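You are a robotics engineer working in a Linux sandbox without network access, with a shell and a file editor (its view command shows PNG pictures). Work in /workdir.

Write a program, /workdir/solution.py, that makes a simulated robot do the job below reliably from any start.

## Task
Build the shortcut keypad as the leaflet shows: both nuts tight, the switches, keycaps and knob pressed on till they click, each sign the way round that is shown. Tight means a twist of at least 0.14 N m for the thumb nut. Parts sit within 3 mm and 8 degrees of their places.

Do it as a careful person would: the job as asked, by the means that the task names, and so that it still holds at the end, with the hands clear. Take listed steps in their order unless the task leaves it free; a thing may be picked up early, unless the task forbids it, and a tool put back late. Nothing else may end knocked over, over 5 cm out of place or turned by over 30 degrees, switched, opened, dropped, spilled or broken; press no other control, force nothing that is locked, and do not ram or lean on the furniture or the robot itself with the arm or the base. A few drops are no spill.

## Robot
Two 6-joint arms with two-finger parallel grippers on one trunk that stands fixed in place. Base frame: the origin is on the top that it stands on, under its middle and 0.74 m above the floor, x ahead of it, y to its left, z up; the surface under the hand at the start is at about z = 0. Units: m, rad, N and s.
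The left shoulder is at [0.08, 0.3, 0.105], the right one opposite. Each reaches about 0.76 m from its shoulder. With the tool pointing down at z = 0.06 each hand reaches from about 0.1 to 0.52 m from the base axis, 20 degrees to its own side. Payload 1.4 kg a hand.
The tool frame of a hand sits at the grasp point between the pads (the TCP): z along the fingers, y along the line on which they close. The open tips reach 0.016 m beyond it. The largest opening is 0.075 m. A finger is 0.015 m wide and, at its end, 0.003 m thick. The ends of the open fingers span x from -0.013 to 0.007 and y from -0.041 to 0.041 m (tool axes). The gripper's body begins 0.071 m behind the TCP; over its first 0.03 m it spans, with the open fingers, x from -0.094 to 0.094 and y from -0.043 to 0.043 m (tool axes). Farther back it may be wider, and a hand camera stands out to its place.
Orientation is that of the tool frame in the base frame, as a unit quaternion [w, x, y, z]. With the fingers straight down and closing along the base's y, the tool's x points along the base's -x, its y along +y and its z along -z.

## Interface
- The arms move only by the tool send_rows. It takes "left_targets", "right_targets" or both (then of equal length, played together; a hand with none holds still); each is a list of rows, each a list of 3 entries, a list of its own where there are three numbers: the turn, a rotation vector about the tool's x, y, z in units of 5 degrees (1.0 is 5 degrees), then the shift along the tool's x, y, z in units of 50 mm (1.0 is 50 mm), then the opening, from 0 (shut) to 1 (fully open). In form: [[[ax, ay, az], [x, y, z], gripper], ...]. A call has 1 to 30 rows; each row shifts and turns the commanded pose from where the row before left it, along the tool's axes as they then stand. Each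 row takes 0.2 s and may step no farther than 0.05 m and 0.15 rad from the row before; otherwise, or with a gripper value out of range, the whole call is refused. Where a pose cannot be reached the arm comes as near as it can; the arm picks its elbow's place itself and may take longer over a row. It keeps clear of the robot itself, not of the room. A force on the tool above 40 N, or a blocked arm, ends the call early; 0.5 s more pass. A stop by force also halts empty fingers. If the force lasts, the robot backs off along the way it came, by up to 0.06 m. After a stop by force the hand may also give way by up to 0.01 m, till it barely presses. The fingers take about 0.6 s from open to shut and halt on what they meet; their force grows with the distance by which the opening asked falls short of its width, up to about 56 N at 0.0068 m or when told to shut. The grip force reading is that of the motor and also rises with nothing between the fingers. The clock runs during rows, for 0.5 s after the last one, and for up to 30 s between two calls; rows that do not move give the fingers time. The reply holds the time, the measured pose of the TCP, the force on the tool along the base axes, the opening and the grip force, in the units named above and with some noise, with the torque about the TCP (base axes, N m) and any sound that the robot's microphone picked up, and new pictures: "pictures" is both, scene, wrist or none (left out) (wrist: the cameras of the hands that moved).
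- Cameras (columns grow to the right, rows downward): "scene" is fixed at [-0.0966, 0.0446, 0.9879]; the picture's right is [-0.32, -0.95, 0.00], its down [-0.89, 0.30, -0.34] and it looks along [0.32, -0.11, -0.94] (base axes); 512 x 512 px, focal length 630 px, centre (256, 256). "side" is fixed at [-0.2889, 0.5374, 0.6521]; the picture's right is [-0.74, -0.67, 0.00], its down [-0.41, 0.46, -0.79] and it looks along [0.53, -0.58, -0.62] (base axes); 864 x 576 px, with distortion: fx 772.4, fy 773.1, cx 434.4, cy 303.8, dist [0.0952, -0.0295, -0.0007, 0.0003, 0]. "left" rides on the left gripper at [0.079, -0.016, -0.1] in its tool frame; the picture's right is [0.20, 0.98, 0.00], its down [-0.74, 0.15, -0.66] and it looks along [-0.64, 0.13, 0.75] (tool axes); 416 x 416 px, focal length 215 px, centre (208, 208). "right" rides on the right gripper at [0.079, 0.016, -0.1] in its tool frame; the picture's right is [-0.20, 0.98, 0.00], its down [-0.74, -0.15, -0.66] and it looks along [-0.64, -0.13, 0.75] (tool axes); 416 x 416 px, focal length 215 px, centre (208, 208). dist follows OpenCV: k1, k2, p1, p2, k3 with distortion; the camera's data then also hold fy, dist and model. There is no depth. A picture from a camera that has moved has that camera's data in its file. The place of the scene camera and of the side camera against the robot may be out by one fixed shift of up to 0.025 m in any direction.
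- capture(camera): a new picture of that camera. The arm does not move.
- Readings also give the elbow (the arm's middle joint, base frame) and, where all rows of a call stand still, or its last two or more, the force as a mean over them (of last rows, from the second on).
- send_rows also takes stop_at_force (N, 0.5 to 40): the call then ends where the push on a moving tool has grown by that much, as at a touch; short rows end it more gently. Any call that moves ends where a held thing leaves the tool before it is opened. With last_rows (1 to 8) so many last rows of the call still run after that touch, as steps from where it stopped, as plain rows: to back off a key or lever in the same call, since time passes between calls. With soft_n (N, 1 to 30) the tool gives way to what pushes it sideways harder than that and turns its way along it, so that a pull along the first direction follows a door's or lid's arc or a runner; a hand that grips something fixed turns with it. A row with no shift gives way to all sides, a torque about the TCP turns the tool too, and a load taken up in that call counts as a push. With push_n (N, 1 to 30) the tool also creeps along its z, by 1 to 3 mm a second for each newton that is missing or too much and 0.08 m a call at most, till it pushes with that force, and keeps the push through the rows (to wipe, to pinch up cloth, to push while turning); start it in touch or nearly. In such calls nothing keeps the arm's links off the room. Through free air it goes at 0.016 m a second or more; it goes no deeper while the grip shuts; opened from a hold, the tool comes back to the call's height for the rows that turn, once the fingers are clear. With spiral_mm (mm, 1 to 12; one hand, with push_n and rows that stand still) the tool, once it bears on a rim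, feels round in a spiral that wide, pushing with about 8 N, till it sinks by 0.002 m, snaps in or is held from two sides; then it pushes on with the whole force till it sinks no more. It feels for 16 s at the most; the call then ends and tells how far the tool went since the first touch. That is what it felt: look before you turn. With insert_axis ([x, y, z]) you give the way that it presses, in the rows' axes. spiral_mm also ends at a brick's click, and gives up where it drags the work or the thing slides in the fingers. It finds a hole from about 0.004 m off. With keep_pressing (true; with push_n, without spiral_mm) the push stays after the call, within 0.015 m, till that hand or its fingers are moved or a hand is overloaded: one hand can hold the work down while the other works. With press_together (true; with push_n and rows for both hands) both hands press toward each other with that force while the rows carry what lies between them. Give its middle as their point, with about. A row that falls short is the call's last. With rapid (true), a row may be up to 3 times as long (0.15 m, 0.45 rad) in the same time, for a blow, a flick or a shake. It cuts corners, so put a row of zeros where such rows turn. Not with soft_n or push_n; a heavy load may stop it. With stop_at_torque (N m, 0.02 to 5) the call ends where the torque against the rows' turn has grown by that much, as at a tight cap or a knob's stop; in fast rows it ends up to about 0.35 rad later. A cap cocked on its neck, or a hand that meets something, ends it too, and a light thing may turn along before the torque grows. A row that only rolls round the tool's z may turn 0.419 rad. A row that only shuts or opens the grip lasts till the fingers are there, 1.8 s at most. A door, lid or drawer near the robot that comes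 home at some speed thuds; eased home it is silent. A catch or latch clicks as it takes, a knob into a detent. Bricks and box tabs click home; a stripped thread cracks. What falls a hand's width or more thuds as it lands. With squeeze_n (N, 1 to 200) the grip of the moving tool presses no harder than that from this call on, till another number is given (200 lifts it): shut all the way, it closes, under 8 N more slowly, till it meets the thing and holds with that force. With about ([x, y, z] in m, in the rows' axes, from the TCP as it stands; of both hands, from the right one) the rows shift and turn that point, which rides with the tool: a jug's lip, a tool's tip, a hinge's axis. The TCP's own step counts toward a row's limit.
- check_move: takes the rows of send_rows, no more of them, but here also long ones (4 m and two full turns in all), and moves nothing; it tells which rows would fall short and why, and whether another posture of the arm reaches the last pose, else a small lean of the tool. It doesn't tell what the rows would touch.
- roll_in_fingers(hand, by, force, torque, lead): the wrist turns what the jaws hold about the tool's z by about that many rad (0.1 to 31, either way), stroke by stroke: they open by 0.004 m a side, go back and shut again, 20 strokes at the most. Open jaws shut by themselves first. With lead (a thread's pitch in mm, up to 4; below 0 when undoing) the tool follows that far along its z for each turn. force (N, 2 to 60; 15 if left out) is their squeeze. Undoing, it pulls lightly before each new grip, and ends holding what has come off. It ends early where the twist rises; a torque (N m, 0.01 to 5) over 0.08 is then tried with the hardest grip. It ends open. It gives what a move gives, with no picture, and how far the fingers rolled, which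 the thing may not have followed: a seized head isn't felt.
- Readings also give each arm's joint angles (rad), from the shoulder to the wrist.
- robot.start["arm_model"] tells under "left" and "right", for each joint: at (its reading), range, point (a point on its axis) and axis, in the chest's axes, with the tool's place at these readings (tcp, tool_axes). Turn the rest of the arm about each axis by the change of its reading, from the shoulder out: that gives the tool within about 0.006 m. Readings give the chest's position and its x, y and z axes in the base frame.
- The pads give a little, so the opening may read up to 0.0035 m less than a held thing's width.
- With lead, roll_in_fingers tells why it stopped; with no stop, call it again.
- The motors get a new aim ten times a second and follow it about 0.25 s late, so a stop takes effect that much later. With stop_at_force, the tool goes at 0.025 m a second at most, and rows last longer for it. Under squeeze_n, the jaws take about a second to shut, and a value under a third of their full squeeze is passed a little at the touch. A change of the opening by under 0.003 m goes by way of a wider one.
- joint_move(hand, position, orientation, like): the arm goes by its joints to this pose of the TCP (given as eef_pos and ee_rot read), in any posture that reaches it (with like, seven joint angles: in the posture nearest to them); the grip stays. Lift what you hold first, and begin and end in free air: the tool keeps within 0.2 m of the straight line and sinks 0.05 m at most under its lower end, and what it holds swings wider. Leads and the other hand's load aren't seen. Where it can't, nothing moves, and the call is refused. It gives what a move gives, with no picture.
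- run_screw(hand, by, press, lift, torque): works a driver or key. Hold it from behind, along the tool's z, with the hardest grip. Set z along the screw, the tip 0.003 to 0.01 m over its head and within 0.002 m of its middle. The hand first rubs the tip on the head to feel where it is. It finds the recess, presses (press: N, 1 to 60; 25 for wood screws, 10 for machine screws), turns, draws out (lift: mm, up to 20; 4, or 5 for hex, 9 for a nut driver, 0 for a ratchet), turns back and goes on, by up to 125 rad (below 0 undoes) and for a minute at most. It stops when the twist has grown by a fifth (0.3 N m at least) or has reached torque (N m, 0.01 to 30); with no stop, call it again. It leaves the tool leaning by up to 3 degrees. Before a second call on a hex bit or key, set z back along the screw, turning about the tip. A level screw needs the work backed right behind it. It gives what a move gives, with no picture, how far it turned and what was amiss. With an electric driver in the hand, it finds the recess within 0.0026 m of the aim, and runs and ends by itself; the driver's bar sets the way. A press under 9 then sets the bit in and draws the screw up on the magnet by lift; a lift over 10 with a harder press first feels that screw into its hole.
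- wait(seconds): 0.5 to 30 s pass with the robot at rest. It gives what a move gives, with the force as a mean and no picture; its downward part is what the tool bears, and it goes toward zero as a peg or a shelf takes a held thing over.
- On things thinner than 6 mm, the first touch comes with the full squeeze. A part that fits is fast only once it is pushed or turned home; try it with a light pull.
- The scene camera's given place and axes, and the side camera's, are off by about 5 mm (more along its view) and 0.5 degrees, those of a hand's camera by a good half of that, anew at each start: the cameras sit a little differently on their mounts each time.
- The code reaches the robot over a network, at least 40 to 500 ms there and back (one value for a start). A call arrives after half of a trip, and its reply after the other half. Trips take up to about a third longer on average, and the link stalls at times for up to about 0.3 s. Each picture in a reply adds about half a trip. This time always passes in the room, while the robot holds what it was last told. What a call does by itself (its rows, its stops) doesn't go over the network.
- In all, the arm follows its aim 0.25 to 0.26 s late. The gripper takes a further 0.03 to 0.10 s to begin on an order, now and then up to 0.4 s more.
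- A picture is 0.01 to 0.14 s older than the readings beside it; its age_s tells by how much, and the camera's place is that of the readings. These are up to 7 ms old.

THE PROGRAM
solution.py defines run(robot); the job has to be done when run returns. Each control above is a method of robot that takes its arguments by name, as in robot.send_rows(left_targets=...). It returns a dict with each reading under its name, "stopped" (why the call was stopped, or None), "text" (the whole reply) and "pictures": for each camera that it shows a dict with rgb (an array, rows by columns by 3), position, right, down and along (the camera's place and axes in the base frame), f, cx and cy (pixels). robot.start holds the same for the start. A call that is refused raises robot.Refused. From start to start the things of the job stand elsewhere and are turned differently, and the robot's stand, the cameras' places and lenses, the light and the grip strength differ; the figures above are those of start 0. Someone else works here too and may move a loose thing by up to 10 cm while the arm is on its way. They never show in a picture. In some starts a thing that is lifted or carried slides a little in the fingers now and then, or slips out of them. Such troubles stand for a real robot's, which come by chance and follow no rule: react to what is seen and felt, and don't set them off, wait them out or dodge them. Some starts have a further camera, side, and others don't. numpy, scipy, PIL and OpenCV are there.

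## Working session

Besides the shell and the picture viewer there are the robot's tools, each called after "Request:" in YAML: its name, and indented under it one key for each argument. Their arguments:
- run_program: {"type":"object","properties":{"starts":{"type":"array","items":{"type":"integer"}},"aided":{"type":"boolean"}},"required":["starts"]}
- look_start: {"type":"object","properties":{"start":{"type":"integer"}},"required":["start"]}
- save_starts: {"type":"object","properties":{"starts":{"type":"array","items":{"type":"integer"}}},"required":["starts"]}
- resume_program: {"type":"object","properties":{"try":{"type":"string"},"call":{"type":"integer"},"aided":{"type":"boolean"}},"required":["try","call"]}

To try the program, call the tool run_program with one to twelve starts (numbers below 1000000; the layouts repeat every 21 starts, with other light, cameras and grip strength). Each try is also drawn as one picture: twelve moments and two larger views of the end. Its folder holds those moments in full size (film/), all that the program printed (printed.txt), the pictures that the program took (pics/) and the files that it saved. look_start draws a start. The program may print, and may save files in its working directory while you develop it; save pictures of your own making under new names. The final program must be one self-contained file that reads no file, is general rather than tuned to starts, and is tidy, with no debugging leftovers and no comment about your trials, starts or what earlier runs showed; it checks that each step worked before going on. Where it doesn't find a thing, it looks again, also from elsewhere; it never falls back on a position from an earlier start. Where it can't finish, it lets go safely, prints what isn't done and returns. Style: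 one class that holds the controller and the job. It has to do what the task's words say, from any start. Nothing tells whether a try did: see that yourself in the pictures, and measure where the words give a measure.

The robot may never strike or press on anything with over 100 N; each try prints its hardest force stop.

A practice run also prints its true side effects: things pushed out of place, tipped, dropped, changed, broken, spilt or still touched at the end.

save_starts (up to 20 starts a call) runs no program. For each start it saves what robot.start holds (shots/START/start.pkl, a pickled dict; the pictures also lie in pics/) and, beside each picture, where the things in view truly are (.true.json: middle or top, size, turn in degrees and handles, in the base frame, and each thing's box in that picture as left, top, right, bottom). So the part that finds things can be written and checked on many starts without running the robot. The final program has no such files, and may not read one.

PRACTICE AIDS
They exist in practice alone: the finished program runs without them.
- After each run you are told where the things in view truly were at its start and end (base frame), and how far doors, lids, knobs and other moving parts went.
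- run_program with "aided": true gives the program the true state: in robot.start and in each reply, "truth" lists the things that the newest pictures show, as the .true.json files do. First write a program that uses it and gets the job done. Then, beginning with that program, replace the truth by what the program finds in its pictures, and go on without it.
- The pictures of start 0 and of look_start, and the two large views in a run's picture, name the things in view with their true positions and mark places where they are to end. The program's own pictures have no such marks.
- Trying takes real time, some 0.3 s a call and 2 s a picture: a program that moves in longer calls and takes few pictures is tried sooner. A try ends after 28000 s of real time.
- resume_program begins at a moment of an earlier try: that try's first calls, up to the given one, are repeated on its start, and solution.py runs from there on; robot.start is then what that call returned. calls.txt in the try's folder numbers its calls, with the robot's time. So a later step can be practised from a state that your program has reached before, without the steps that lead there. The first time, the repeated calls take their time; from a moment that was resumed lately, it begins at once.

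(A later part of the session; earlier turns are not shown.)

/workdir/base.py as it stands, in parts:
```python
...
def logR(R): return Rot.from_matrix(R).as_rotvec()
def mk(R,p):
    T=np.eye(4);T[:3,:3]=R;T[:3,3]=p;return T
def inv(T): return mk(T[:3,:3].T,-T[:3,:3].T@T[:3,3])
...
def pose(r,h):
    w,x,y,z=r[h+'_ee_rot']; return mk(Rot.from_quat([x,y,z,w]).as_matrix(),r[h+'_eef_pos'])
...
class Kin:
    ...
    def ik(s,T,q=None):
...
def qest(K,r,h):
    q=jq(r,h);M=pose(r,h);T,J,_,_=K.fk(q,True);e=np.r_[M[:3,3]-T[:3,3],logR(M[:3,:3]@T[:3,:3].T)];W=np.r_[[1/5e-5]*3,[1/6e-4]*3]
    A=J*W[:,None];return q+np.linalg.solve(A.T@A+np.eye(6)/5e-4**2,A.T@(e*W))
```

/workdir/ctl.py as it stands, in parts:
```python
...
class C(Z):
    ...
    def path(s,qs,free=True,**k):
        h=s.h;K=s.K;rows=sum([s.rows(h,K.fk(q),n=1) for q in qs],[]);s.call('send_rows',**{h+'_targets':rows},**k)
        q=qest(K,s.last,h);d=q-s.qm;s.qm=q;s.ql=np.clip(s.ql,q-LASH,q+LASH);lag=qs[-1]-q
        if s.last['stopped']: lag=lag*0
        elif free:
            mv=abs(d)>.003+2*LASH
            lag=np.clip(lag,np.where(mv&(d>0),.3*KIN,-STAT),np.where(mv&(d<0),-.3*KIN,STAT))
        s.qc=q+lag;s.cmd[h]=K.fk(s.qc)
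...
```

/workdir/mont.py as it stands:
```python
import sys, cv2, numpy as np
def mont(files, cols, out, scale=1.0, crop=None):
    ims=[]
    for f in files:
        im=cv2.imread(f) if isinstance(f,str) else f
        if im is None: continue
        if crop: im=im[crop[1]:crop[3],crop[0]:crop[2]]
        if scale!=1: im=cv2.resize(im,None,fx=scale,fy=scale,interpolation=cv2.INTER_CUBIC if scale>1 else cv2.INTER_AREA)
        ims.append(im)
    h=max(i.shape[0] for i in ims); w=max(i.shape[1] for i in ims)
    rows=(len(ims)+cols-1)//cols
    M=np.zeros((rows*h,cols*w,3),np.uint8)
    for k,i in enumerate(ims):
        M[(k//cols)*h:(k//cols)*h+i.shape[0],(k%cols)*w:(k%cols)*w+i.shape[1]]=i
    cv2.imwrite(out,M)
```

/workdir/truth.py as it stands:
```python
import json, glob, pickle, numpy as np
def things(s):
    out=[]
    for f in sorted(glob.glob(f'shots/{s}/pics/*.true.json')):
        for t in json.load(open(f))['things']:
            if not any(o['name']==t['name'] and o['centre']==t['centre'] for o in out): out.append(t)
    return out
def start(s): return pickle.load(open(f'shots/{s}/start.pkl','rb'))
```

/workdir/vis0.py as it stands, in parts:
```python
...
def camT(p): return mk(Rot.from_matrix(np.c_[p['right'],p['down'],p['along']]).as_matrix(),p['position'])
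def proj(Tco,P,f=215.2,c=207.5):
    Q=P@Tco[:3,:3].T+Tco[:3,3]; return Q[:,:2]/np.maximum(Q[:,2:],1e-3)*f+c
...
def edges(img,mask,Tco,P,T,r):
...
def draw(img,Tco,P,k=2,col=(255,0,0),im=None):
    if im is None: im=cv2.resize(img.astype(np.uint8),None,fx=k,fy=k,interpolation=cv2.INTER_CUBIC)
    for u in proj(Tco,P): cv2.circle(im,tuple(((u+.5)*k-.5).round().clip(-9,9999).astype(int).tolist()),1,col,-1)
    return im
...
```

View /workdir/view/a.png

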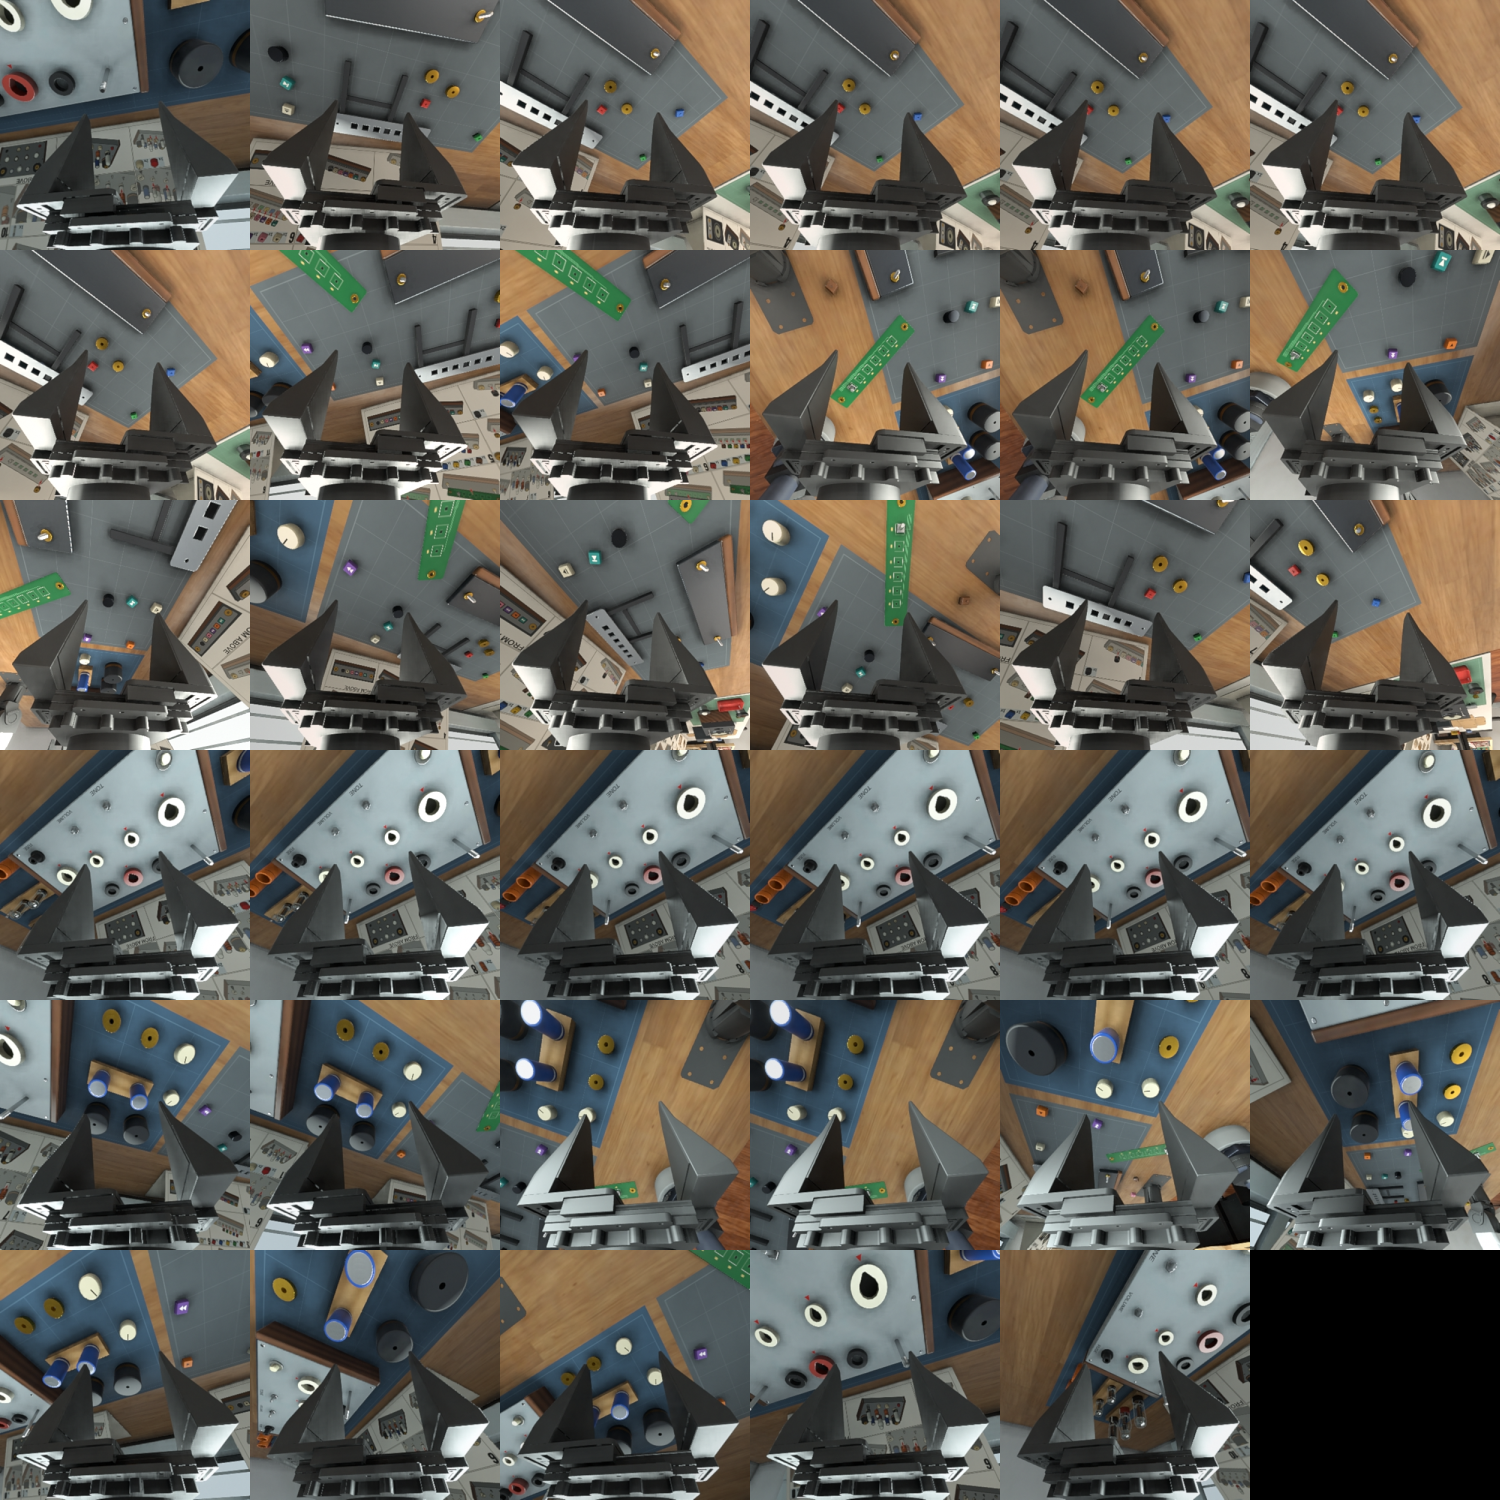

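```bash
cd /workdir
cat > ba.py <<'EOF'
import numpy as np,cv2,pickle,glob,time
import base,vis0
np.set_printoptions(suppress=True,linewidth=220,precision=2)
def turn(v):
    v=np.asarray(v,float);a=np.linalg.norm(v,axis=-1)[...,None,None]+1e-30;S=np.cross(np.eye(3),v[...,None,:])/a
    return np.eye(3)+np.sin(a)*S+(1-np.cos(a))*S@S
def frame(R,p):
    R,p=np.asarray(R,float),np.asarray(p,float);T=np.zeros(np.broadcast_shapes(R.shape[:-2],p.shape[:-1])+(4,4));T[...,:3,:3]=R;T[...,:3,3]=p;T[...,3,3]=1;return T
def twist(d): return frame(turn(d[...,3:]),d[...,:3])
MOUNT=np.array([[.20406,-.73717,-.64415,.07884],[.97896,.15478,.13299,-.0166],[.00167,-.65774,.75325,-.10069],[0,0,0,1]])
def chain(K,q,links=None):
    T=np.eye(4);A=[];P=[]
    for i in range(6):
        A.append(np.broadcast_to(T[...,:3,:3]@K.ax[i],q.shape[:-1]+(3,)));P.append(np.broadcast_to(T[...,:3,:3]@K.pt[i]+T[...,:3,3],q.shape[:-1]+(3,)))
        R=turn(K.ax[i]*(q[...,i,None]-K.at[i]));T=T@frame(R,K.pt[i]-R@K.pt[i])
        if links is not None: T=T@frame(np.eye(3),K.pt[i])@twist(links[...,i,:])@frame(np.eye(3),-K.pt[i])
    return T@K.T0,np.stack(A,-2),np.stack(P,-2)
def tau(K,q):
    T,A,P=chain(K,q);c=np.stack([0*P[...,0,:],(P[...,1,:]+P[...,2,:])/2,(P[...,2,:]+P[...,3,:])/2,P[...,3,:],P[...,4,:],T[...,:3,3]-.12*T[...,:3,2]-.04*T[...,:3,0]],-2)
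    m=np.array([0,1.3,1.2,.4,.4,.7]);cm=np.cumsum((c*m[:,None])[...,::-1,:],-2)[...,::-1,:];M=np.cumsum(m[::-1])[::-1]
    return (A*np.cross(cm-M[:,None]*P,[0,0,-9.81])).sum(-1)
def gmask(h,gap=.075):
    m=np.zeros((416,416),np.uint8)
    for p in([(150,160),(160,168),(140,310),(200,300),(255,295),(250,190),(262,180),(285,190),(385,310),(385,416),(40,416),(10,270)],):
        p=np.array(p);
        if h=='right': p[:,0]=415-p[:,0]
        cv2.fillPoly(m,[p],1)
    m[310:]=1
    return cv2.dilate(m,np.ones((9,9)))==0
def load(run):
    L=pickle.load(open(glob.glob('runs/'+run)[0]+'/log.pkl','rb'));S=L[0][2];K={h:base.Kin(S,h) for h in('left','right')};V=[]
    ql={h:K[h].at.copy() for h in K};r=S
    for n,l in enumerate(L):
        if 'left_eef_pos' in l[2]: r=l[2]
        for h in K:
            q=base.qest(K[h],r,h);ql[h]=np.clip(ql[h],q-.0022,q+.0022)
            if h in l[2]['pictures']:
                p=l[2]['pictures'][h];v=dict(h=h,img=p['rgb'],C=vis0.camT(p),q=q,play=(ql[h]-q)/.0022,truth=l[2].get('truth'),gap=r[h+'_finger_gap'],call=n,T=base.pose(r,h))
                if not any(w['h']==h and abs(w['q']-q).max()<.03 for w in V): V.append(v)
    for h in K:
        X=np.mean([base.inv(v['T'])@v['C'] for v in V if v['h']==h],0);K[h].X=base.mk(base.Rot.from_matrix(X[:3,:3]).as_matrix(),X[:3,3])
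        X=MOUNT if h=='left' else np.diag([1,-1,1,1.])@MOUNT@np.diag([-1,1,1,1.]);K[h].X=base.mk(base.Rot.from_matrix(X[:3,:3]).as_matrix(),X[:3,3])
    for v in V: k=K[v['h']];v['q']=k.ik(v['C']@base.inv(k.X),v['q']);v['tau']=tau(k,v['q'])
    return K,V
RES=.0008;X0,Y0=-.08,-.55;GX,GY=np.meshgrid(np.arange(X0,.56,RES),np.arange(Y0,.7,RES),indexing='ij')
def topview(v,C,z=0,far=.42):
    c=C[:3,3];i=slice(max(0,int((c[0]-.3-X0)/RES)),int((c[0]+.3-X0)/RES));j=slice(max(0,int((c[1]-.3-Y0)/RES)),int((c[1]+.3-Y0)/RES))
    P=np.stack([GX[i,j],GY[i,j],0*GX[i,j]+z],-1);Q=(P-c)@C[:3,:3];uv=(Q[...,:2]/np.maximum(Q[...,2:],1e-3)*215.2+207.5).astype(np.float32)
    return cv2.remap(v['img'],uv,None,cv2.INTER_CUBIC),cv2.remap(gmask(v['h']).astype(np.uint8),uv,None,cv2.INTER_NEAREST)*(np.linalg.norm(Q,axis=-1)<far),P
sift=cv2.SIFT_create(600,contrastThreshold=.008,enable_precise_upscale=True)
def feats(v,C):
    im,m,P=topview(v,C);g=cv2.cvtColor(im,cv2.COLOR_RGB2GRAY);m=cv2.erode(m,np.ones((15,15)),borderValue=0)
    kp=sift.detect(g,m);kp=list({k.pt:k for k in kp if k.size<16}.values())
    for k in kp: k.angle=0
    kp,d=sift.compute(g,kp)
    if not kp: v['xy']=np.zeros((0,2));v['ray']=np.zeros((0,3));v['d']=np.zeros((0,128));return
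    xy=np.array([k.pt[::-1] for k in kp])*RES+P[0,0,:2];v['xy']=xy;v['ray']=(np.c_[xy,0*xy[:,0]]-C[:3,3])@C[:3,:3];v['d']=np.sqrt(d/d.sum(1)[:,None])
def match(V,gate=.06,ratio=.8):
    M=[]
    for a in range(len(V)):
        for b in range(a):
            A,B=V[a],V[b]
            if min(len(A['xy']),len(B['xy']))<2: continue
            D=np.sqrt(np.maximum(2-2*A['d']@B['d'].T,0));D[np.linalg.norm(A['xy'][:,None]-B['xy'],axis=2)>gate]=.75
            j=D.argmin(1);two=np.partition(D,1,axis=1);i=np.flatnonzero((two[:,0]<ratio*two[:,1])&(D.argmin(0)[j]==np.arange(len(j)))&(two[:,0]<.5))
            M+=[(a,b,A['ray'][k],B['ray'][j[k]]) for k in i]
    return [np.array(c) for c in zip(*M)]
# params: offsets6 sag6 play6 base6 mount6 links36
SIG=np.r_[[.05]*6,[0,.001,.001,.02,.02,.02],[.003]*6,[.01]*3,[.01]*3,[.003]*3,[.005]*3,[0]*36]
def cams(K,V,z):
    out=np.zeros(z.shape[:-2]+(len(V),4,4))
    for n,h in enumerate(K):
        I=[i for i,v in enumerate(V) if v['h']==h];q,t,p=(np.array([V[i][k] for i in I]) for k in('q','tau','play'));y=z[...,n,None,:]
        out[...,I,:,:]=twist(y[...,18:24])@chain(K[h],q+y[...,:6]+y[...,6:12]*t+y[...,12:18]*p,y[...,30:].reshape(y.shape[:-1]+(6,6)))[0]@K[h].X@twist(y[...,24:30])
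    return out
def resid(C,M):
    o=[]
    for i,r in((M[0],M[2]),(M[1],M[3])):
        c=C[...,i,:3,:];d=np.einsum('...ij,...j',c[...,:3],r);s=d[...,:2]/d[...,2:];o.append((c[...,:2,3]-s*c[...,2,3,None],s))
    d=o[0][0]-o[1][0];u=o[0][1]-o[1][1];u/=np.linalg.norm(u,axis=-1)[...,None]+1e-9
    return np.stack([(d*u).sum(-1),d[...,0]*u[...,1]-d[...,1]*u[...,0]],-1)
def solve(K,V,M,sig,z=None,scales=(20,12,8,5,3,2,1.5,1,.7,.7,.5,.5,.5),free=None):
    z=np.zeros((2,len(sig))) if z is None else z.copy();S=np.tile(sig,2);on=np.flatnonzero(S>0);E=(np.eye(len(S))[on]*S[on,None]).reshape(-1,2,len(sig))
    for s in scales:
        C=cams(K,V,np.concatenate([z[None],z+E*1e-4]));R=resid(C,M)*1e3;r=R[0];J=((R[1:]-r)/1e-4).reshape(len(on),-1).T
        w=1/(1+(r/s)**2)**2;w[:,0]*=w[:,1];w[:,1]*=abs(r[:,0])<25;w=w.ravel()/max(s,.7)**2
        H=J.T@(J*w[:,None])+np.eye(len(on));z=z-np.tensordot(np.linalg.solve(H,J.T@(w*r.ravel())+z.ravel()[on]/S[on]),E,1)
    sd=np.zeros(len(S));sd[on]=np.sqrt(np.diag(np.linalg.inv(H)))*S[on]
    return z,r,sd.reshape(2,-1)
def show(z):
    for y in z: print('   off',(y[:6]*1e3).round(),'sag',(y[6:12]*1e3).round(1),'play',(y[12:18]*1e3).round(1),'base',(y[18:24]*1e3).round(1),'mount',(y[24:30]*1e3).round(1))
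if __name__=='__main__':
  import sys
  for s in sys.argv[1:]:
    t=time.time();K,V=load('035_start'+s);z=None
    for it in range(2):
        C=cams(K,V,np.zeros((2,len(SIG))) if z is None else z)
        for v,c in zip(V,C): feats(v,c)
        M=match(V,.06 if it==0 else .02);t1=time.time();z,r,sd=solve(K,V,M,SIG,z,**({} if it==0 else dict(scales=(2,1,.7,.5,.5,.5))))
        good=abs(r[:,1])<1;pl=good&(abs(r[:,0])<1)
        print(s,len(V),'feats',sum(len(v['xy']) for v in V),'matches',len(r),good.sum(),pl.sum(),'med',np.median(abs(r[pl]),0),'t %.1f %.1f'%(t1-t,time.time()-t1));show(z)
    show(sd);pickle.dump((K,V,M,z),open('runs/035_start%s/ba.pkl'%s,'wb'))
EOF
python3 ba.py 42 43 47
```

```text
42 30 feats 8395 matches 3403 1950 923 med [0.39 0.33] t 14.6 1.2
   off [-29.  22.  31. -11.  10.  -8.] sag [ 0.   0.2  0.1 30.8 32.9 -0.1] play [ 2.   1.7 -0.  -0.2  0.1  0. ] base [  2.7   4.4  -0.8  17.7 -10.1   0.6] mount [ 0.1 -1.6 -6.1 -4.1 -5.5 -4.6]
   off [ 11.   2.  17. -80. -58.  37.] sag [ 0.   0.7 -0.2 21.1 30.8 -0. ] play [ 2.  -0.1  0.   0.8 -0.   0.6] base [ -2.7  -4.4  -6.6 -13.2  -3.3  -0.6] mount [-1.9 -3.4 -3.2  0.6 -3.7 -2. ]
42 30 feats 8170 matches 3696 2515 1326 med [0.34 0.27] t 30.0 0.7
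   off [-27.   8.  24.   2.   9.  -8.] sag [ 0.   0.7  0.1 24.8 41.4 -0.1] play [ 1.7  1.1 -0.1  0.5  0.5  0.5] base [ 2.7  4.4 -2.5 12.1  1.7  0.5] mount [-0.4 -0.8 -6.6 -2.  -3.3 -2.4]
   off [ 13. -12.  20. -80. -58.  37.] sag [ 0.   1.7 -0.  24.7 42.9 -0.1] play [ 2.  -0.1 -0.   1.1 -0.2  0.7] base [ -2.7  -4.4  -6.5 -12.3  -0.7  -0.6] mount [-2.2 -2.9 -2.1  3.8 -3.2 -1.4]
   off [21.  6.  6.  3.  1.  5.] sag [ 0.   0.4  0.9  2.6  7.9 20. ] play [0.1 0.2 0.1 0.2 0.1 0.3] base [9.2 7.1 1.4 1.1 2.5 9.9] mount [0.7 0.5 0.5 0.9 3.3 3.7]
   off [21.  6.  5.  3.  1.  5.] sag [ 0.   0.4  0.9  2.6  9.3 20. ] play [0.1 0.1 0.1 0.1 0.2 0.3] base [9.2 7.1 1.6 1.8 2.3 9.9] mount [0.6 0.6 0.5 1.2 3.2 3.7]
43 30 feats 8647 matches 3903 2451 1216 med [0.43 0.27] t 14.9 1.2
   off [ -1.  -0. -12. -87. -66. -25.] sag [ 0.   1.1  0.1 21.9 12.8  0. ] play [ 0.8  0.1 -0.1  1.   0.3 -0.5] base [-1.7 -0.6 -8.3  5.5  0.3  0.5] mount [-2.  -0.2  0.3 -3.3 -1.4  0.1]
   off [-26.  -9.  22. -39.   4. -19.] sag [ 0.   1.5  0.  29.9 47.7 -0.4] play [ 2.7 -0.3 -0.4  1.1 -0.  -0.1] base [  1.7   0.6  -4.5 -15.2   4.9  -0.5] mount [ 2.2 -1.6 -5.4 -2.2  1.2 -0.4]
43 30 feats 8794 matches 4712 3224 1724 med [0.38 0.28] t 28.7 0.7
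   off [ -1.  11. -12. -90. -65. -25.] sag [ 0.   0.4 -0.2 22.1 13.   0. ] play [ 0.9  0.2  0.2  0.9  0.4 -0.6] base [-1.9 -0.7 -5.8  2.7  1.5  0.5] mount [-2.  -0.3  0.2 -2.9 -1.3  0.1]
   off [-29. -15.  29. -46.   3. -21.] sag [ 0.   1.8  0.1 31.6 51.  -0.7] play [ 2.7 -0.3 -0.3  0.9 -0.2 -0.2] base [  1.9   0.7  -1.7 -19.    8.6  -0.5] mount [ 2.3 -1.8 -5.6 -2.1  0.4 -1.2]
   off [21.  5.  6.  4.  1.  5.] sag [ 0.   0.3  0.9  3.  11.3 20. ] play [0.1 0.2 0.1 0.1 0.2 0.3] base [9.2 7.1 1.5 1.5 2.  9.9] mount [0.6 0.6 0.6 0.9 3.2 3.7]
   off [21.  5.  5.  2.  0.  5.] sag [ 0.   0.3  0.8  2.3  8.7 20. ] play [0.1 0.1 0.1 0.1 0.1 0.2] base [9.2 7.1 1.3 1.2 1.9 9.9] mount [0.6 0.5 0.5 0.8 3.2 3.7]
47 30 feats 9645 matches 4823 3001 1371 med [0.42 0.26] t 12.7 1.5
   off [ -1.  -3.  14. -16.   1.  35.] sag [ 0.   1.5 -0.1 23.7 51.5  0.2] play [ 2.3 -0.3 -0.2  1.1  0.2  0.1] base [-0.4 -0.8  6.2 -4.5 28.1  0.2] mount [ 1.4  0.5 -2.  -1.1  4.8  3.2]
   off [ -9.  47.  36. -48. -20. -30.] sag [ 0.  -0.4  0.1 11.8 16.1 -0. ] play [ 2.5  1.9  0.2  0.6 -1.8  0.8] base [ 0.4  0.8 13.3 82.1 20.8 -0.2] mount [ 2.9  0.7 -0.9 -6.5  1.5 -0.4]
47 30 feats 8844 matches 4466 3154 1472 med [0.42 0.25] t 25.7 0.5
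   off [ -2.  -8.  20. -21.   1.  35.] sag [ 0.   1.6 -0.3 25.4 53.1  0.3] play [ 2.2 -0.1  0.   1.1  0.2  0.1] base [-0.4 -0.6  6.2 -3.4 27.   0.2] mount [ 1.   0.4 -1.5 -0.5  5.9  4.2]
   off [ -8.  33.  42. -51. -20. -31.] sag [ 0.  -0.3 -0.2 15.1  4.2  0. ] play [ 2.5  1.7  0.4  0.8 -0.9  0.6] base [ 0.4  0.6 12.4 77.5 26.5 -0.2] mount [ 2.7 -0.   0.1 -5.3  1.6 -0.3]
   off [21.  5.  5.  2.  0.  5.] sag [ 0.   0.3  0.9  2.2  7.4 20. ] play [0.1 0.2 0.1 0.1 0.2 0.2] base [9.1 7.1 1.1 1.3 1.2 9.9] mount [0.6 0.5 0.5 0.8 3.2 3.7]
   off [21.  6.  6.  3.  1.  5.] sag [ 0.   0.3  0.9  3.3 10.5 20. ] play [0.1 0.2 0.1 0.1 0.3 0.3] base [9.1 7.1 1.4 2.1 2.9 9.9] mount [0.6 0.7 0.7 1.2 3.3 3.7]
```

```bash
cd /workdir; cat > t12.py <<'EOF'
from ba import *
import sys
def stats(r):
    w=1/(1+(r/.5)**2);return 'score %.0f %.0f'%(w[:,1].sum(),(w[:,0]*w[:,1]).sum())
for s in sys.argv[1:]:
    K,V,M,z=pickle.load(open('runs/035_start%s/ba.pkl'%s,'rb'))
    z,r,sd=solve(K,V,M,SIG,z,scales=[.5]*10);print(s,stats(r));show(z)
    S2=SIG.copy();S2[30:]=np.tile([.002]*3+[.01]*3,6)
    z2,r,sd=solve(K,V,M,S2,z,scales=[1]*4+[.5]*10);print('links',stats(r));show(z2);print((z2[:,30:]*1e3).reshape(2,-1).round(1))
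    # free poses
    C=cams(K,V,z2);n=len(V);d=np.zeros((n,6));E=np.eye(6*n).reshape(-1,n,6)*[.002,.002,.002,.005,.005,.005]
    for it in range(8):
        R=resid(C@twist(np.concatenate([d[None],d+E*1e-4])),M)*1e3;r=R[0];J=((R[1:]-r)/1e-4).reshape(6*n,-1).T;w=1/(1+(r/.5)**2)**2;w[:,0]*=w[:,1];w=w.ravel()/.25
        d=d-np.tensordot(np.linalg.solve(J.T@(J*w[:,None])+np.eye(6*n),J.T@(w*r.ravel())+(d/[.002,.002,.002,.005,.005,.005]).ravel()),E,1)
    print('free',stats(r),np.sqrt((d**2).mean(0))*1e3)
    g=abs(r[:,1])<.5;print(np.histogram(r[g,0],np.arange(-5,5.1,.5))[0])
EOF
python3 t12.py 42 43
```

```text
42 score 1788 691
   off [-26.   9.  24.   2.   9.  -8.] sag [ 0.   0.5  0.1 23.7 40.4 -0.2] play [ 1.6  1.  -0.   0.5  0.6  0.5] base [ 2.6  4.6 -1.6 10.1  6.   0.5] mount [-0.5 -0.7 -6.8 -1.8 -3.  -2.1]
   off [ 14. -11.  20. -78. -58.  37.] sag [ 0.   1.6 -0.1 23.4 43.  -0.1] play [ 2.  -0.   0.   1.1 -0.2  0.7] base [-2.6 -4.6 -5.8 -8.3  1.4 -0.5] mount [-2.1 -2.9 -2.3  2.8 -3.3 -1.5]
links score 1856 733
   off [-23.   4.  22.   5.  14.  -7.] sag [ 0.   0.8 -0.  23.2 32.2 -0.2] play [1.8 1.1 0.  0.4 0.5 0.3] base [ 1.9  1.6 -3.5 11.1  7.5  0.4] mount [-0.2  0.1 -3.7 -1.2 -0.9 -0.5]
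   off [  6.  -2.  11. -69. -45.  32.] sag [ 0.   1.  -0.2 18.6 28.4 -0.2] play [ 2.2 -0.   0.1  1.2 -0.5  0.4] base [-1.9 -1.6 -6.6 -6.4  7.3 -0.4] mount [-1.6 -0.1 -1.4  0.4 -0.7  0.5]
[[ -0.8   0.1  -0.1   3.4  -0.6   0.9  -1.1   0.1  -2.2   1.4   0.1   0.9   0.9   0.1  -0.1  -8.2   0.9   5.3  -0.9   0.1   0.    0.6   0.2  -3.6  -0.9  -0.2   1.3   0.6   1.   -0.1  -1.   -0.3   1.3  -3.6  -0.9  -0.2]
 [ -2.1   0.2  -0.3   9.2  -2.    0.3  -1.7   0.2  -3.2 -12.4  -0.2   8.7   0.6   0.3  -0.5   8.    0.5  -1.2  -1.3   0.2   0.1   2.4  -2.7   2.7  -1.3   1.1   0.5   1.7  -0.8  -2.5  -0.6  -0.6   0.4  -0.8   3.7  -1.2]]
free score 2070 935 [0.7  0.6  0.54 2.25 1.76 1.52]
[ 12  10  13  14  27  33  57  94 158 495 501 158  62  48  45  24  22  21  30  40]
43 score 2335 924
   off [ -2.  14. -14. -89. -65. -25.] sag [ 0.   0.5 -0.1 22.1 11.2  0.1] play [ 0.7  0.2  0.2  0.9  0.3 -0.5] base [-1.9 -1.2 -5.9 -4.8 -0.2  0.6] mount [-2.  -0.1  0.3 -2.9 -1.5 -0.1]
   off [-32.  -9.  31. -50.   2. -22.] sag [ 0.   1.8 -0.1 32.6 55.  -0.6] play [ 2.8 -0.5 -0.4  0.9 -0.2 -0.2] base [  1.9   1.2  -1.2 -24.5   5.1  -0.6] mount [ 2.5 -2.  -5.8 -2.3 -0.4 -1.9]
links score 2377 981
   off [ -1.  11. -11. -87. -48. -24.] sag [ 0.   0.8 -0.1 20.3 12.5  0.2] play [ 0.9  0.3  0.3  0.8  0.1 -0.3] base [-2.1 -4.1 -8.6 -3.7 -2.4  0.4] mount [-1.3  1.2 -0.4 -0.8 -0.6  0.4]
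   off [-33.   7.  20. -45.   2. -24.] sag [ 0.   1.1 -0.4 32.7 58.8 -0.6] play [ 2.7 -0.5 -0.3  1.   0.1 -0.1] base [  2.1   4.1  -3.1 -27.1   1.2  -0.4] mount [ 2.  -0.7 -3.  -0.8  0.1 -1.2]
[[-0.7 -0.3 -0.3 -3.9 -0.1  0.  -0.5 -0.3 -1.5 -1.2  0.4  3.3 -1.2 -0.3 -0.6 -7.3 -0.4  2.6  0.3 -0.3  0.7 -2.5 -3.4 -3.7  0.3 -0.7  0.5 -1.9  0.8 -0.3  0.4 -0.5  0.5 -0.6 -2.2 -0.9]
 [-3.3 -0.1 -0.1  0.4 -3.1 -1.3 -1.2 -0.1 -2.2  4.1  0.3  2.8  0.4 -0.1 -0.4 -0.9  0.8 -0.4 -1.1 -0.1  0.3 -0.5 -1.8 -6.  -1.1 -0.   0.8 -0.  -0.4  1.  -0.9  1.1  0.8 -2.3  0.5  1. ]]
free score 2611 1199 [0.68 0.58 0.56 1.77 1.92 1.43]
[ 17  17  19  40  41  56  70 136 176 674 643 164  73  48  41  47  41  23  22  22]
```

```bash
cd /workdir; cat > t13.py <<'EOF'
from ba import *
from mont import mont
ims=[]
for s in(42,43,44):
    K,V=load('035_start%d'%s)
    for h in K:
        m=np.median([v['img'] for v in V if v['h']==h],0);m=(255*(m/255)**.6).astype(np.uint8);ims.append(m[140:350,20:400,::-1])
    if s<44:
        K,V,M,z=pickle.load(open('runs/035_start%s/ba.pkl'%s,'rb'));z0=z.copy();z0[:,24:30]=0
        C=cams(K,V,z0)
        for v,c in list(zip(V,C))[::3]: print(v['h'],((c@base.inv(K[v['h']].X)-v['T'])[:3,3]*1e3).round(1),np.degrees(base.logR(c[:3,:3]@v['C'][:3,:3].T)))
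mont(ims,2,'view/a.png',2)
EOF
python3 t13.py
```

```text
left [-4.1 14.6 -8.9] [1.18 2.56 1.12]
left [-6.1  8.7 -5.6] [0.22 2.3  0.97]
left [ 1.9 14.4 -8.7] [2.26 1.97 1.15]
left [  4.6  15.4 -10.3] [2.89 1.27 1.05]
left [ -2.6  14.1 -10.1] [1.75 2.49 0.99]
left [-7.8  4.1 -4.6] [-0.71  2.12  1.05]
right [17.7  1.6 -9.7] [ 0.04 -4.64 -1.59]
right [  0.7  16.5 -13.6] [ 3.84 -0.87 -1.82]
right [  2.3  16.1 -11.8] [ 3.83 -1.32 -1.15]
right [  3.2  13.5 -11.4] [ 2.9  -1.21 -2.11]
left [ 21.9 -10.3 -10.6] [-3.57 -4.82 -1.47]
left [ 24.4  -2.4 -12.9] [-1.96 -6.08 -0.95]
left [ 14.2 -20.8 -11.7] [-5.64 -2.29 -1.16]
left [  5.9 -27.2 -10.2] [-5.96 -0.05 -1.59]
left [ 17.8 -15.5  -5.1] [-4.46 -3.92 -1.57]
left [22.   9.9 -8.3] [ 1.15 -6.09 -1.58]
right [ 1.7 -6.6 -4. ] [-1.76 -0.46 -0.36]
right [ 12.8  -3.1 -10.1] [-0.46 -0.38 -0.65]
right [ 9.7 -4.7 -8.5] [-0.82 -0.29 -0.37]
right [ 12.4  -4.4 -12.2] [-0.4  -1.06 -0.62]
```

View /workdir/view/a.png

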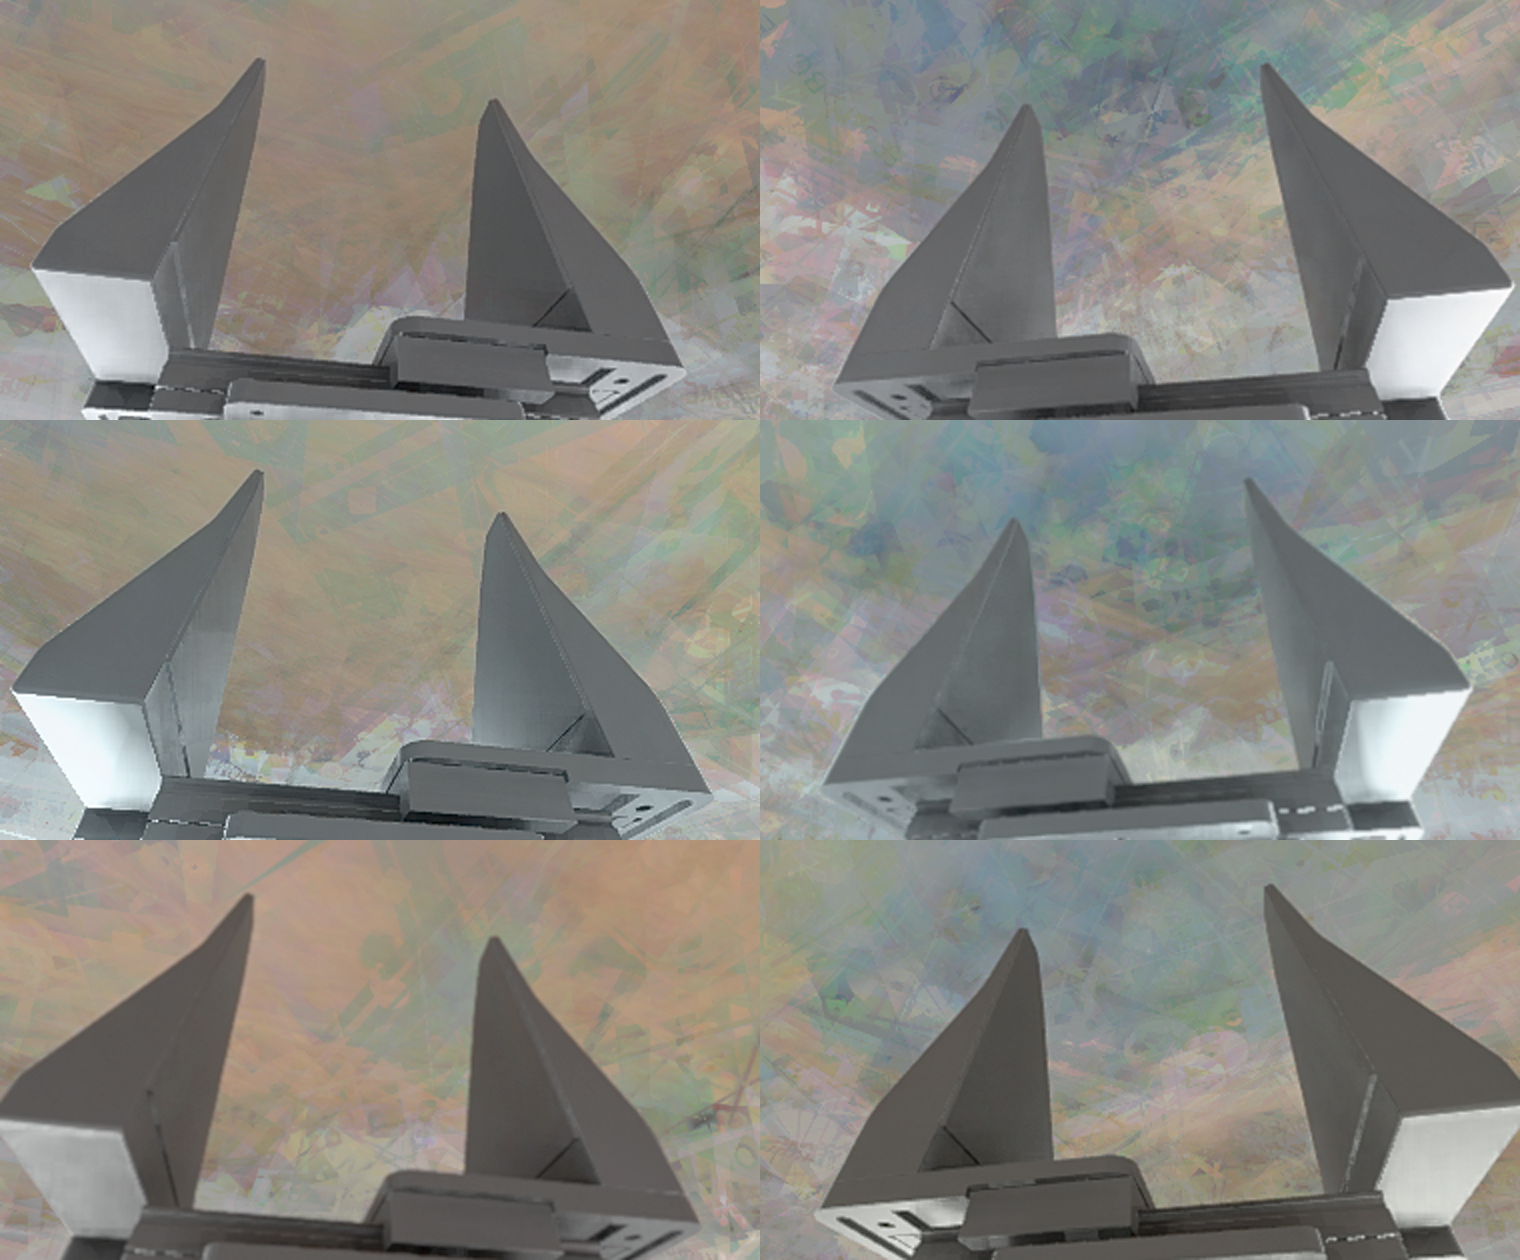

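```bash
cd /workdir; cat > t14.py <<'EOF'
from ba import *
K,V=load('035_start42')
m=np.median([v['img'] for v in V if v['h']=='left'],0);m=(255*(m/255)**.6).astype(np.uint8)
k=5;x0,y0=20,155;im=cv2.resize(m[y0:330,x0:370,::-1],None,fx=4.4,fy=4.4,interpolation=cv2.INTER_CUBIC);k=4.4
for x in range(40,370,20): cv2.line(im,(int((x-x0+.5)*k),0),(int((x-x0+.5)*k),im.shape[0]),(0,255,0),1);cv2.putText(im,str(x),(int((x-x0)*k)-12,12),0,.45,(0,0,0),1)
for y in range(160,330,20): cv2.line(im,(0,int((y-y0+.5)*k)),(im.shape[1],int((y-y0+.5)*k)),(0,255,0),1);cv2.putText(im,str(y),(2,int((y-y0)*k)),0,.45,(0,0,0),1)
cv2.imwrite('view/a.png',im)
EOF
python3 t14.py
```

```text
(no output)
```

View /workdir/view/a.png

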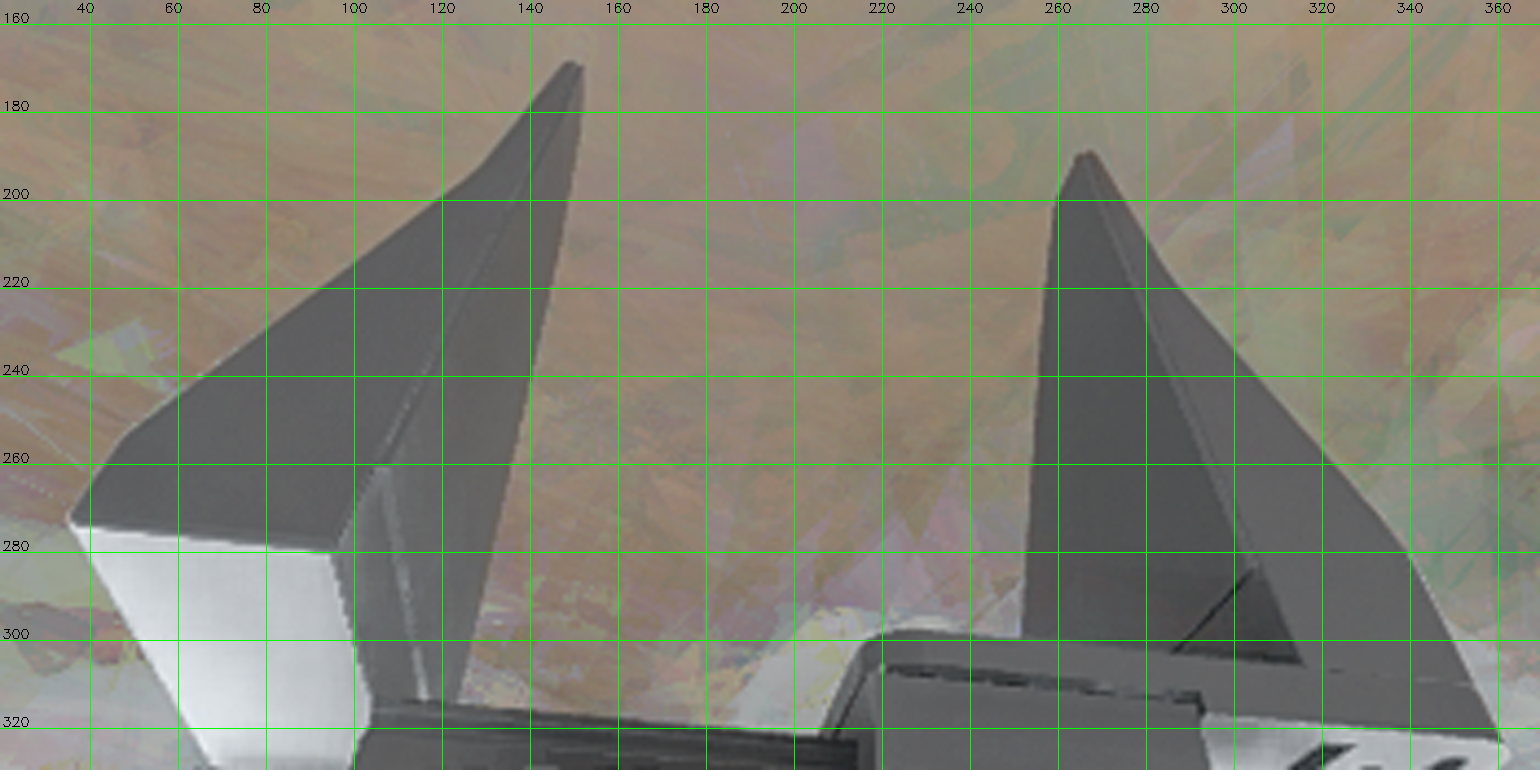

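```bash
cd /workdir; cat > t15.py <<'EOF'
from ba import *
for d in([0,0,0],[0,0,-.0037],[-.0005,-.0007,-.0068]):
  X=MOUNT@twist(np.r_[d,0,0,0.]);print(d)
  def bp(p,y):
    r=np.c_[(np.array(p)-207.5)/215.2,np.ones(len(p))]@X[:3,:3].T;return (X[:3,3]+r*((y-X[1,3])/r[:,1])[:,None])*1e3
  print(bp([(152,170),(152,176),(124,312),(151,171),(97,278)],-.0375).tolist().__len__(),bp([(152,170),(152,176),(124,312),(151,171),(97,278)],-.0375).round(1).tolist())
  print(bp([(264.5,190),(259.5,200),(252,298),(266,192),(315,305)],.0375).round(1).tolist())
EOF
python3 t15.py
```

```text
[0, 0, 0]
5 [[-2.3, -37.5, 23.1], [-7.7, -37.5, 24.2], [-52.8, -37.5, -48.0], [-0.8, -37.5, 19.5], [13.9, -37.5, -65.5]]
[[3.3, 37.5, 14.3], [-5.7, 37.5, 14.7], [-44.3, 37.5, -36.3], [4.2, 37.5, 11.0], [10.4, 37.5, -65.0]]
[0, 0, -0.0037]
5 [[2.0, -37.5, 17.4], [-3.3, -37.5, 18.4], [-47.3, -37.5, -52.0], [3.5, -37.5, 13.9], [17.9, -37.5, -69.1]]
[[5.0, 37.5, 12.6], [-4.1, 37.5, 12.9], [-43.1, 37.5, -38.5], [5.9, 37.5, 9.2], [12.1, 37.5, -67.5]]
[-0.0005, -0.0007, -0.0068]
5 [[8.4, -37.5, 9.5], [3.3, -37.5, 10.5], [-38.5, -37.5, -56.4], [9.7, -37.5, 6.2], [23.4, -37.5, -72.7]]
[[6.0, 37.5, 12.8], [-3.3, 37.5, 13.2], [-43.0, 37.5, -39.1], [6.9, 37.5, 9.5], [13.2, 37.5, -68.7]]
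```

```bash
cd /workdir; cat > t16.py <<'EOF'
from ba import *
from scipy.optimize import least_squares
from truth import start
import os
if not os.path.exists('meds.pkl'):
    D=[]
    for s in range(42,53):
        K,V=load('035_start%d'%s)
        for h in K: D.append((s,h,np.median([v['img'] for v in V if v['h']==h],0).astype(np.float32)))
    pickle.dump(D,open('meds.pkl','wb'))
D=pickle.load(open('meds.pkl','rb'))
D=[(s,h,im if h=='left' else np.ascontiguousarray(im[:,::-1])) for s,h,im in D]
X0=base.mk(base.Rot.from_matrix(MOUNT[:3,:3]).as_matrix(),MOUNT[:3,3])
sh=np.array([[12,22,-45],[7.5,4.5,-5],[4.5,2,15.5],[4.5,0,15.5],[-3,0,15.5],[-40,0,-36.]])*1e-3
N=[10,8,2,3,14]
def pts(sh):
    P=[];T=[]
    for sg in(-1,1):
        v=(sh+[0,.0375,0])*[1,sg,1]
        for a,b,n in zip(v,v[1:],N): P.append(a+(b-a)*((np.arange(n)+1)/(n+1))[:,None]);T.append(np.tile((b-a)/np.linalg.norm(b-a),(n,1)))
    return np.vstack(P),np.vstack(T)
m=np.zeros((len(D),6));mask=np.ones((416,416),bool)
cam=lambda d:base.inv(X0@twist(d))
S=np.r_[.002,.002,.003,[.005]*3]
def unpack(p):
    s=sh0+p[:18].reshape(6,3)*1e-3;s[3:,1]=0;s[3,[0,2]]=s[2,[0,2]];s[4,2]=s[2,2];return s,p[18:].reshape(-1,6)*S
sh0=sh.copy();p=np.zeros(18+6*len(D))
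for r in(10,8,6,4,3,2,2,1.5):
    sh,m=unpack(p);P,T=pts(sh);E=[vis0.edges(im,mask,cam(d),P,T,r) for (_,_,im),d in zip(D,m)]
    def res(p):
        sh,m=unpack(p);P,T=pts(sh)
        return np.r_[np.concatenate([((e-vis0.proj(cam(d),P))*n).sum(1)*w for (e,n,w),d in zip(E,m)])/(r*.15),p[18:]*.7,p[:18]/10]
    p=least_squares(res,p,loss='soft_l1',max_nfev=4).x
    print(r,np.median(abs(res(p)[:len(D)*len(P)]))*r*.15)
sh,m=unpack(p);print(sh*1e3);print(m.mean(0)*1e3,m.std(0)*1e3)
for (s,h,_),d in zip(D,m): print(s,h,d*1e3)
pickle.dump((sh,{(s,h):d for (s,h,_),d in zip(D,m)}),open('finger.pkl','wb'))
from mont import mont
mont([vis0.draw(im,cam(d),pts(sh)[0],3)[450:900,200:1050,::-1] for (_,_,im),d in list(zip(D,m))[:4]],2,'view/a.png',.9)
EOF
time python3 t16.py
```

```text
10 0.8346674009275238
8 0.2823101257893749
6 0.1400875712563409
4 0.12577679397191857
3 0.08854191398551045
2 0.08998731121036393
2 0.08483798725380165
1.5 0.07969530794786048
[[ 12.52  13.68 -47.4 ]
 [  8.87   4.75 -16.69]
 [  4.3    2.62  15.59]
 [  4.3    0.    15.59]
 [ -8.84   0.    15.59]
 [-43.07   0.   -35.3 ]]
[  4.07   0.38   1.04   1.46 -28.36  -3.61] [1.27 1.07 3.37 2.49 6.06 3.12]
42 left [  4.42   0.26  -2.97   3.74 -33.53  -4.58]
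42 right [  5.53  -1.59  -0.14   5.64 -17.57  -2.68]
43 left [  3.1    0.96   2.34  -2.46 -32.43  -2.27]
43 right [  3.71  -0.49  -2.33   0.93 -37.23  -1.04]
44 left [  4.87  -0.03   3.97   2.14 -26.79  -2.29]
44 right [  6.26   2.18   4.12  -1.95 -24.15  -2.24]
45 left [  6.8    0.39   3.18   7.22 -11.41  -8.44]
45 right [  4.08   0.08   5.69  -1.52 -30.3   -1.84]
46 left [  5.17   0.31   1.07   6.53 -27.22  -4.1 ]
46 right [  1.99   0.33   1.58   0.94 -36.04  -1.3 ]
47 left [  5.35   0.78   0.36   0.59 -20.78  -2.33]
47 right [  2.95  -1.61   6.45   1.69 -38.2   -0.8 ]
48 left [  3.43   1.27  -0.6    2.32 -31.87  -5.72]
48 right [  5.67  -0.3    5.59   0.34 -26.4   -6.83]
49 left [  2.84   0.43  -4.47  -1.36 -28.21  -0.79]
49 right [  3.98   0.62   3.88   1.29 -27.34 -11.36]
50 left [  3.99  -0.58   0.24   3.17 -28.96  -0.96]
50 right [  4.18   1.39   1.51   0.06 -26.78  -7.79]
51 left [  3.21  -0.87   3.93   0.74 -28.05  -0.35]
51 right [  2.5    0.25  -3.46   0.27 -27.45   0.67]
52 left [  2.88   2.68  -5.99   0.99 -30.55  -4.11]
52 right [  2.73   1.91  -1.02   0.92 -32.64  -8.35]
real	0m18.928s
user	0m21.041s
sys	0m0.412s
```

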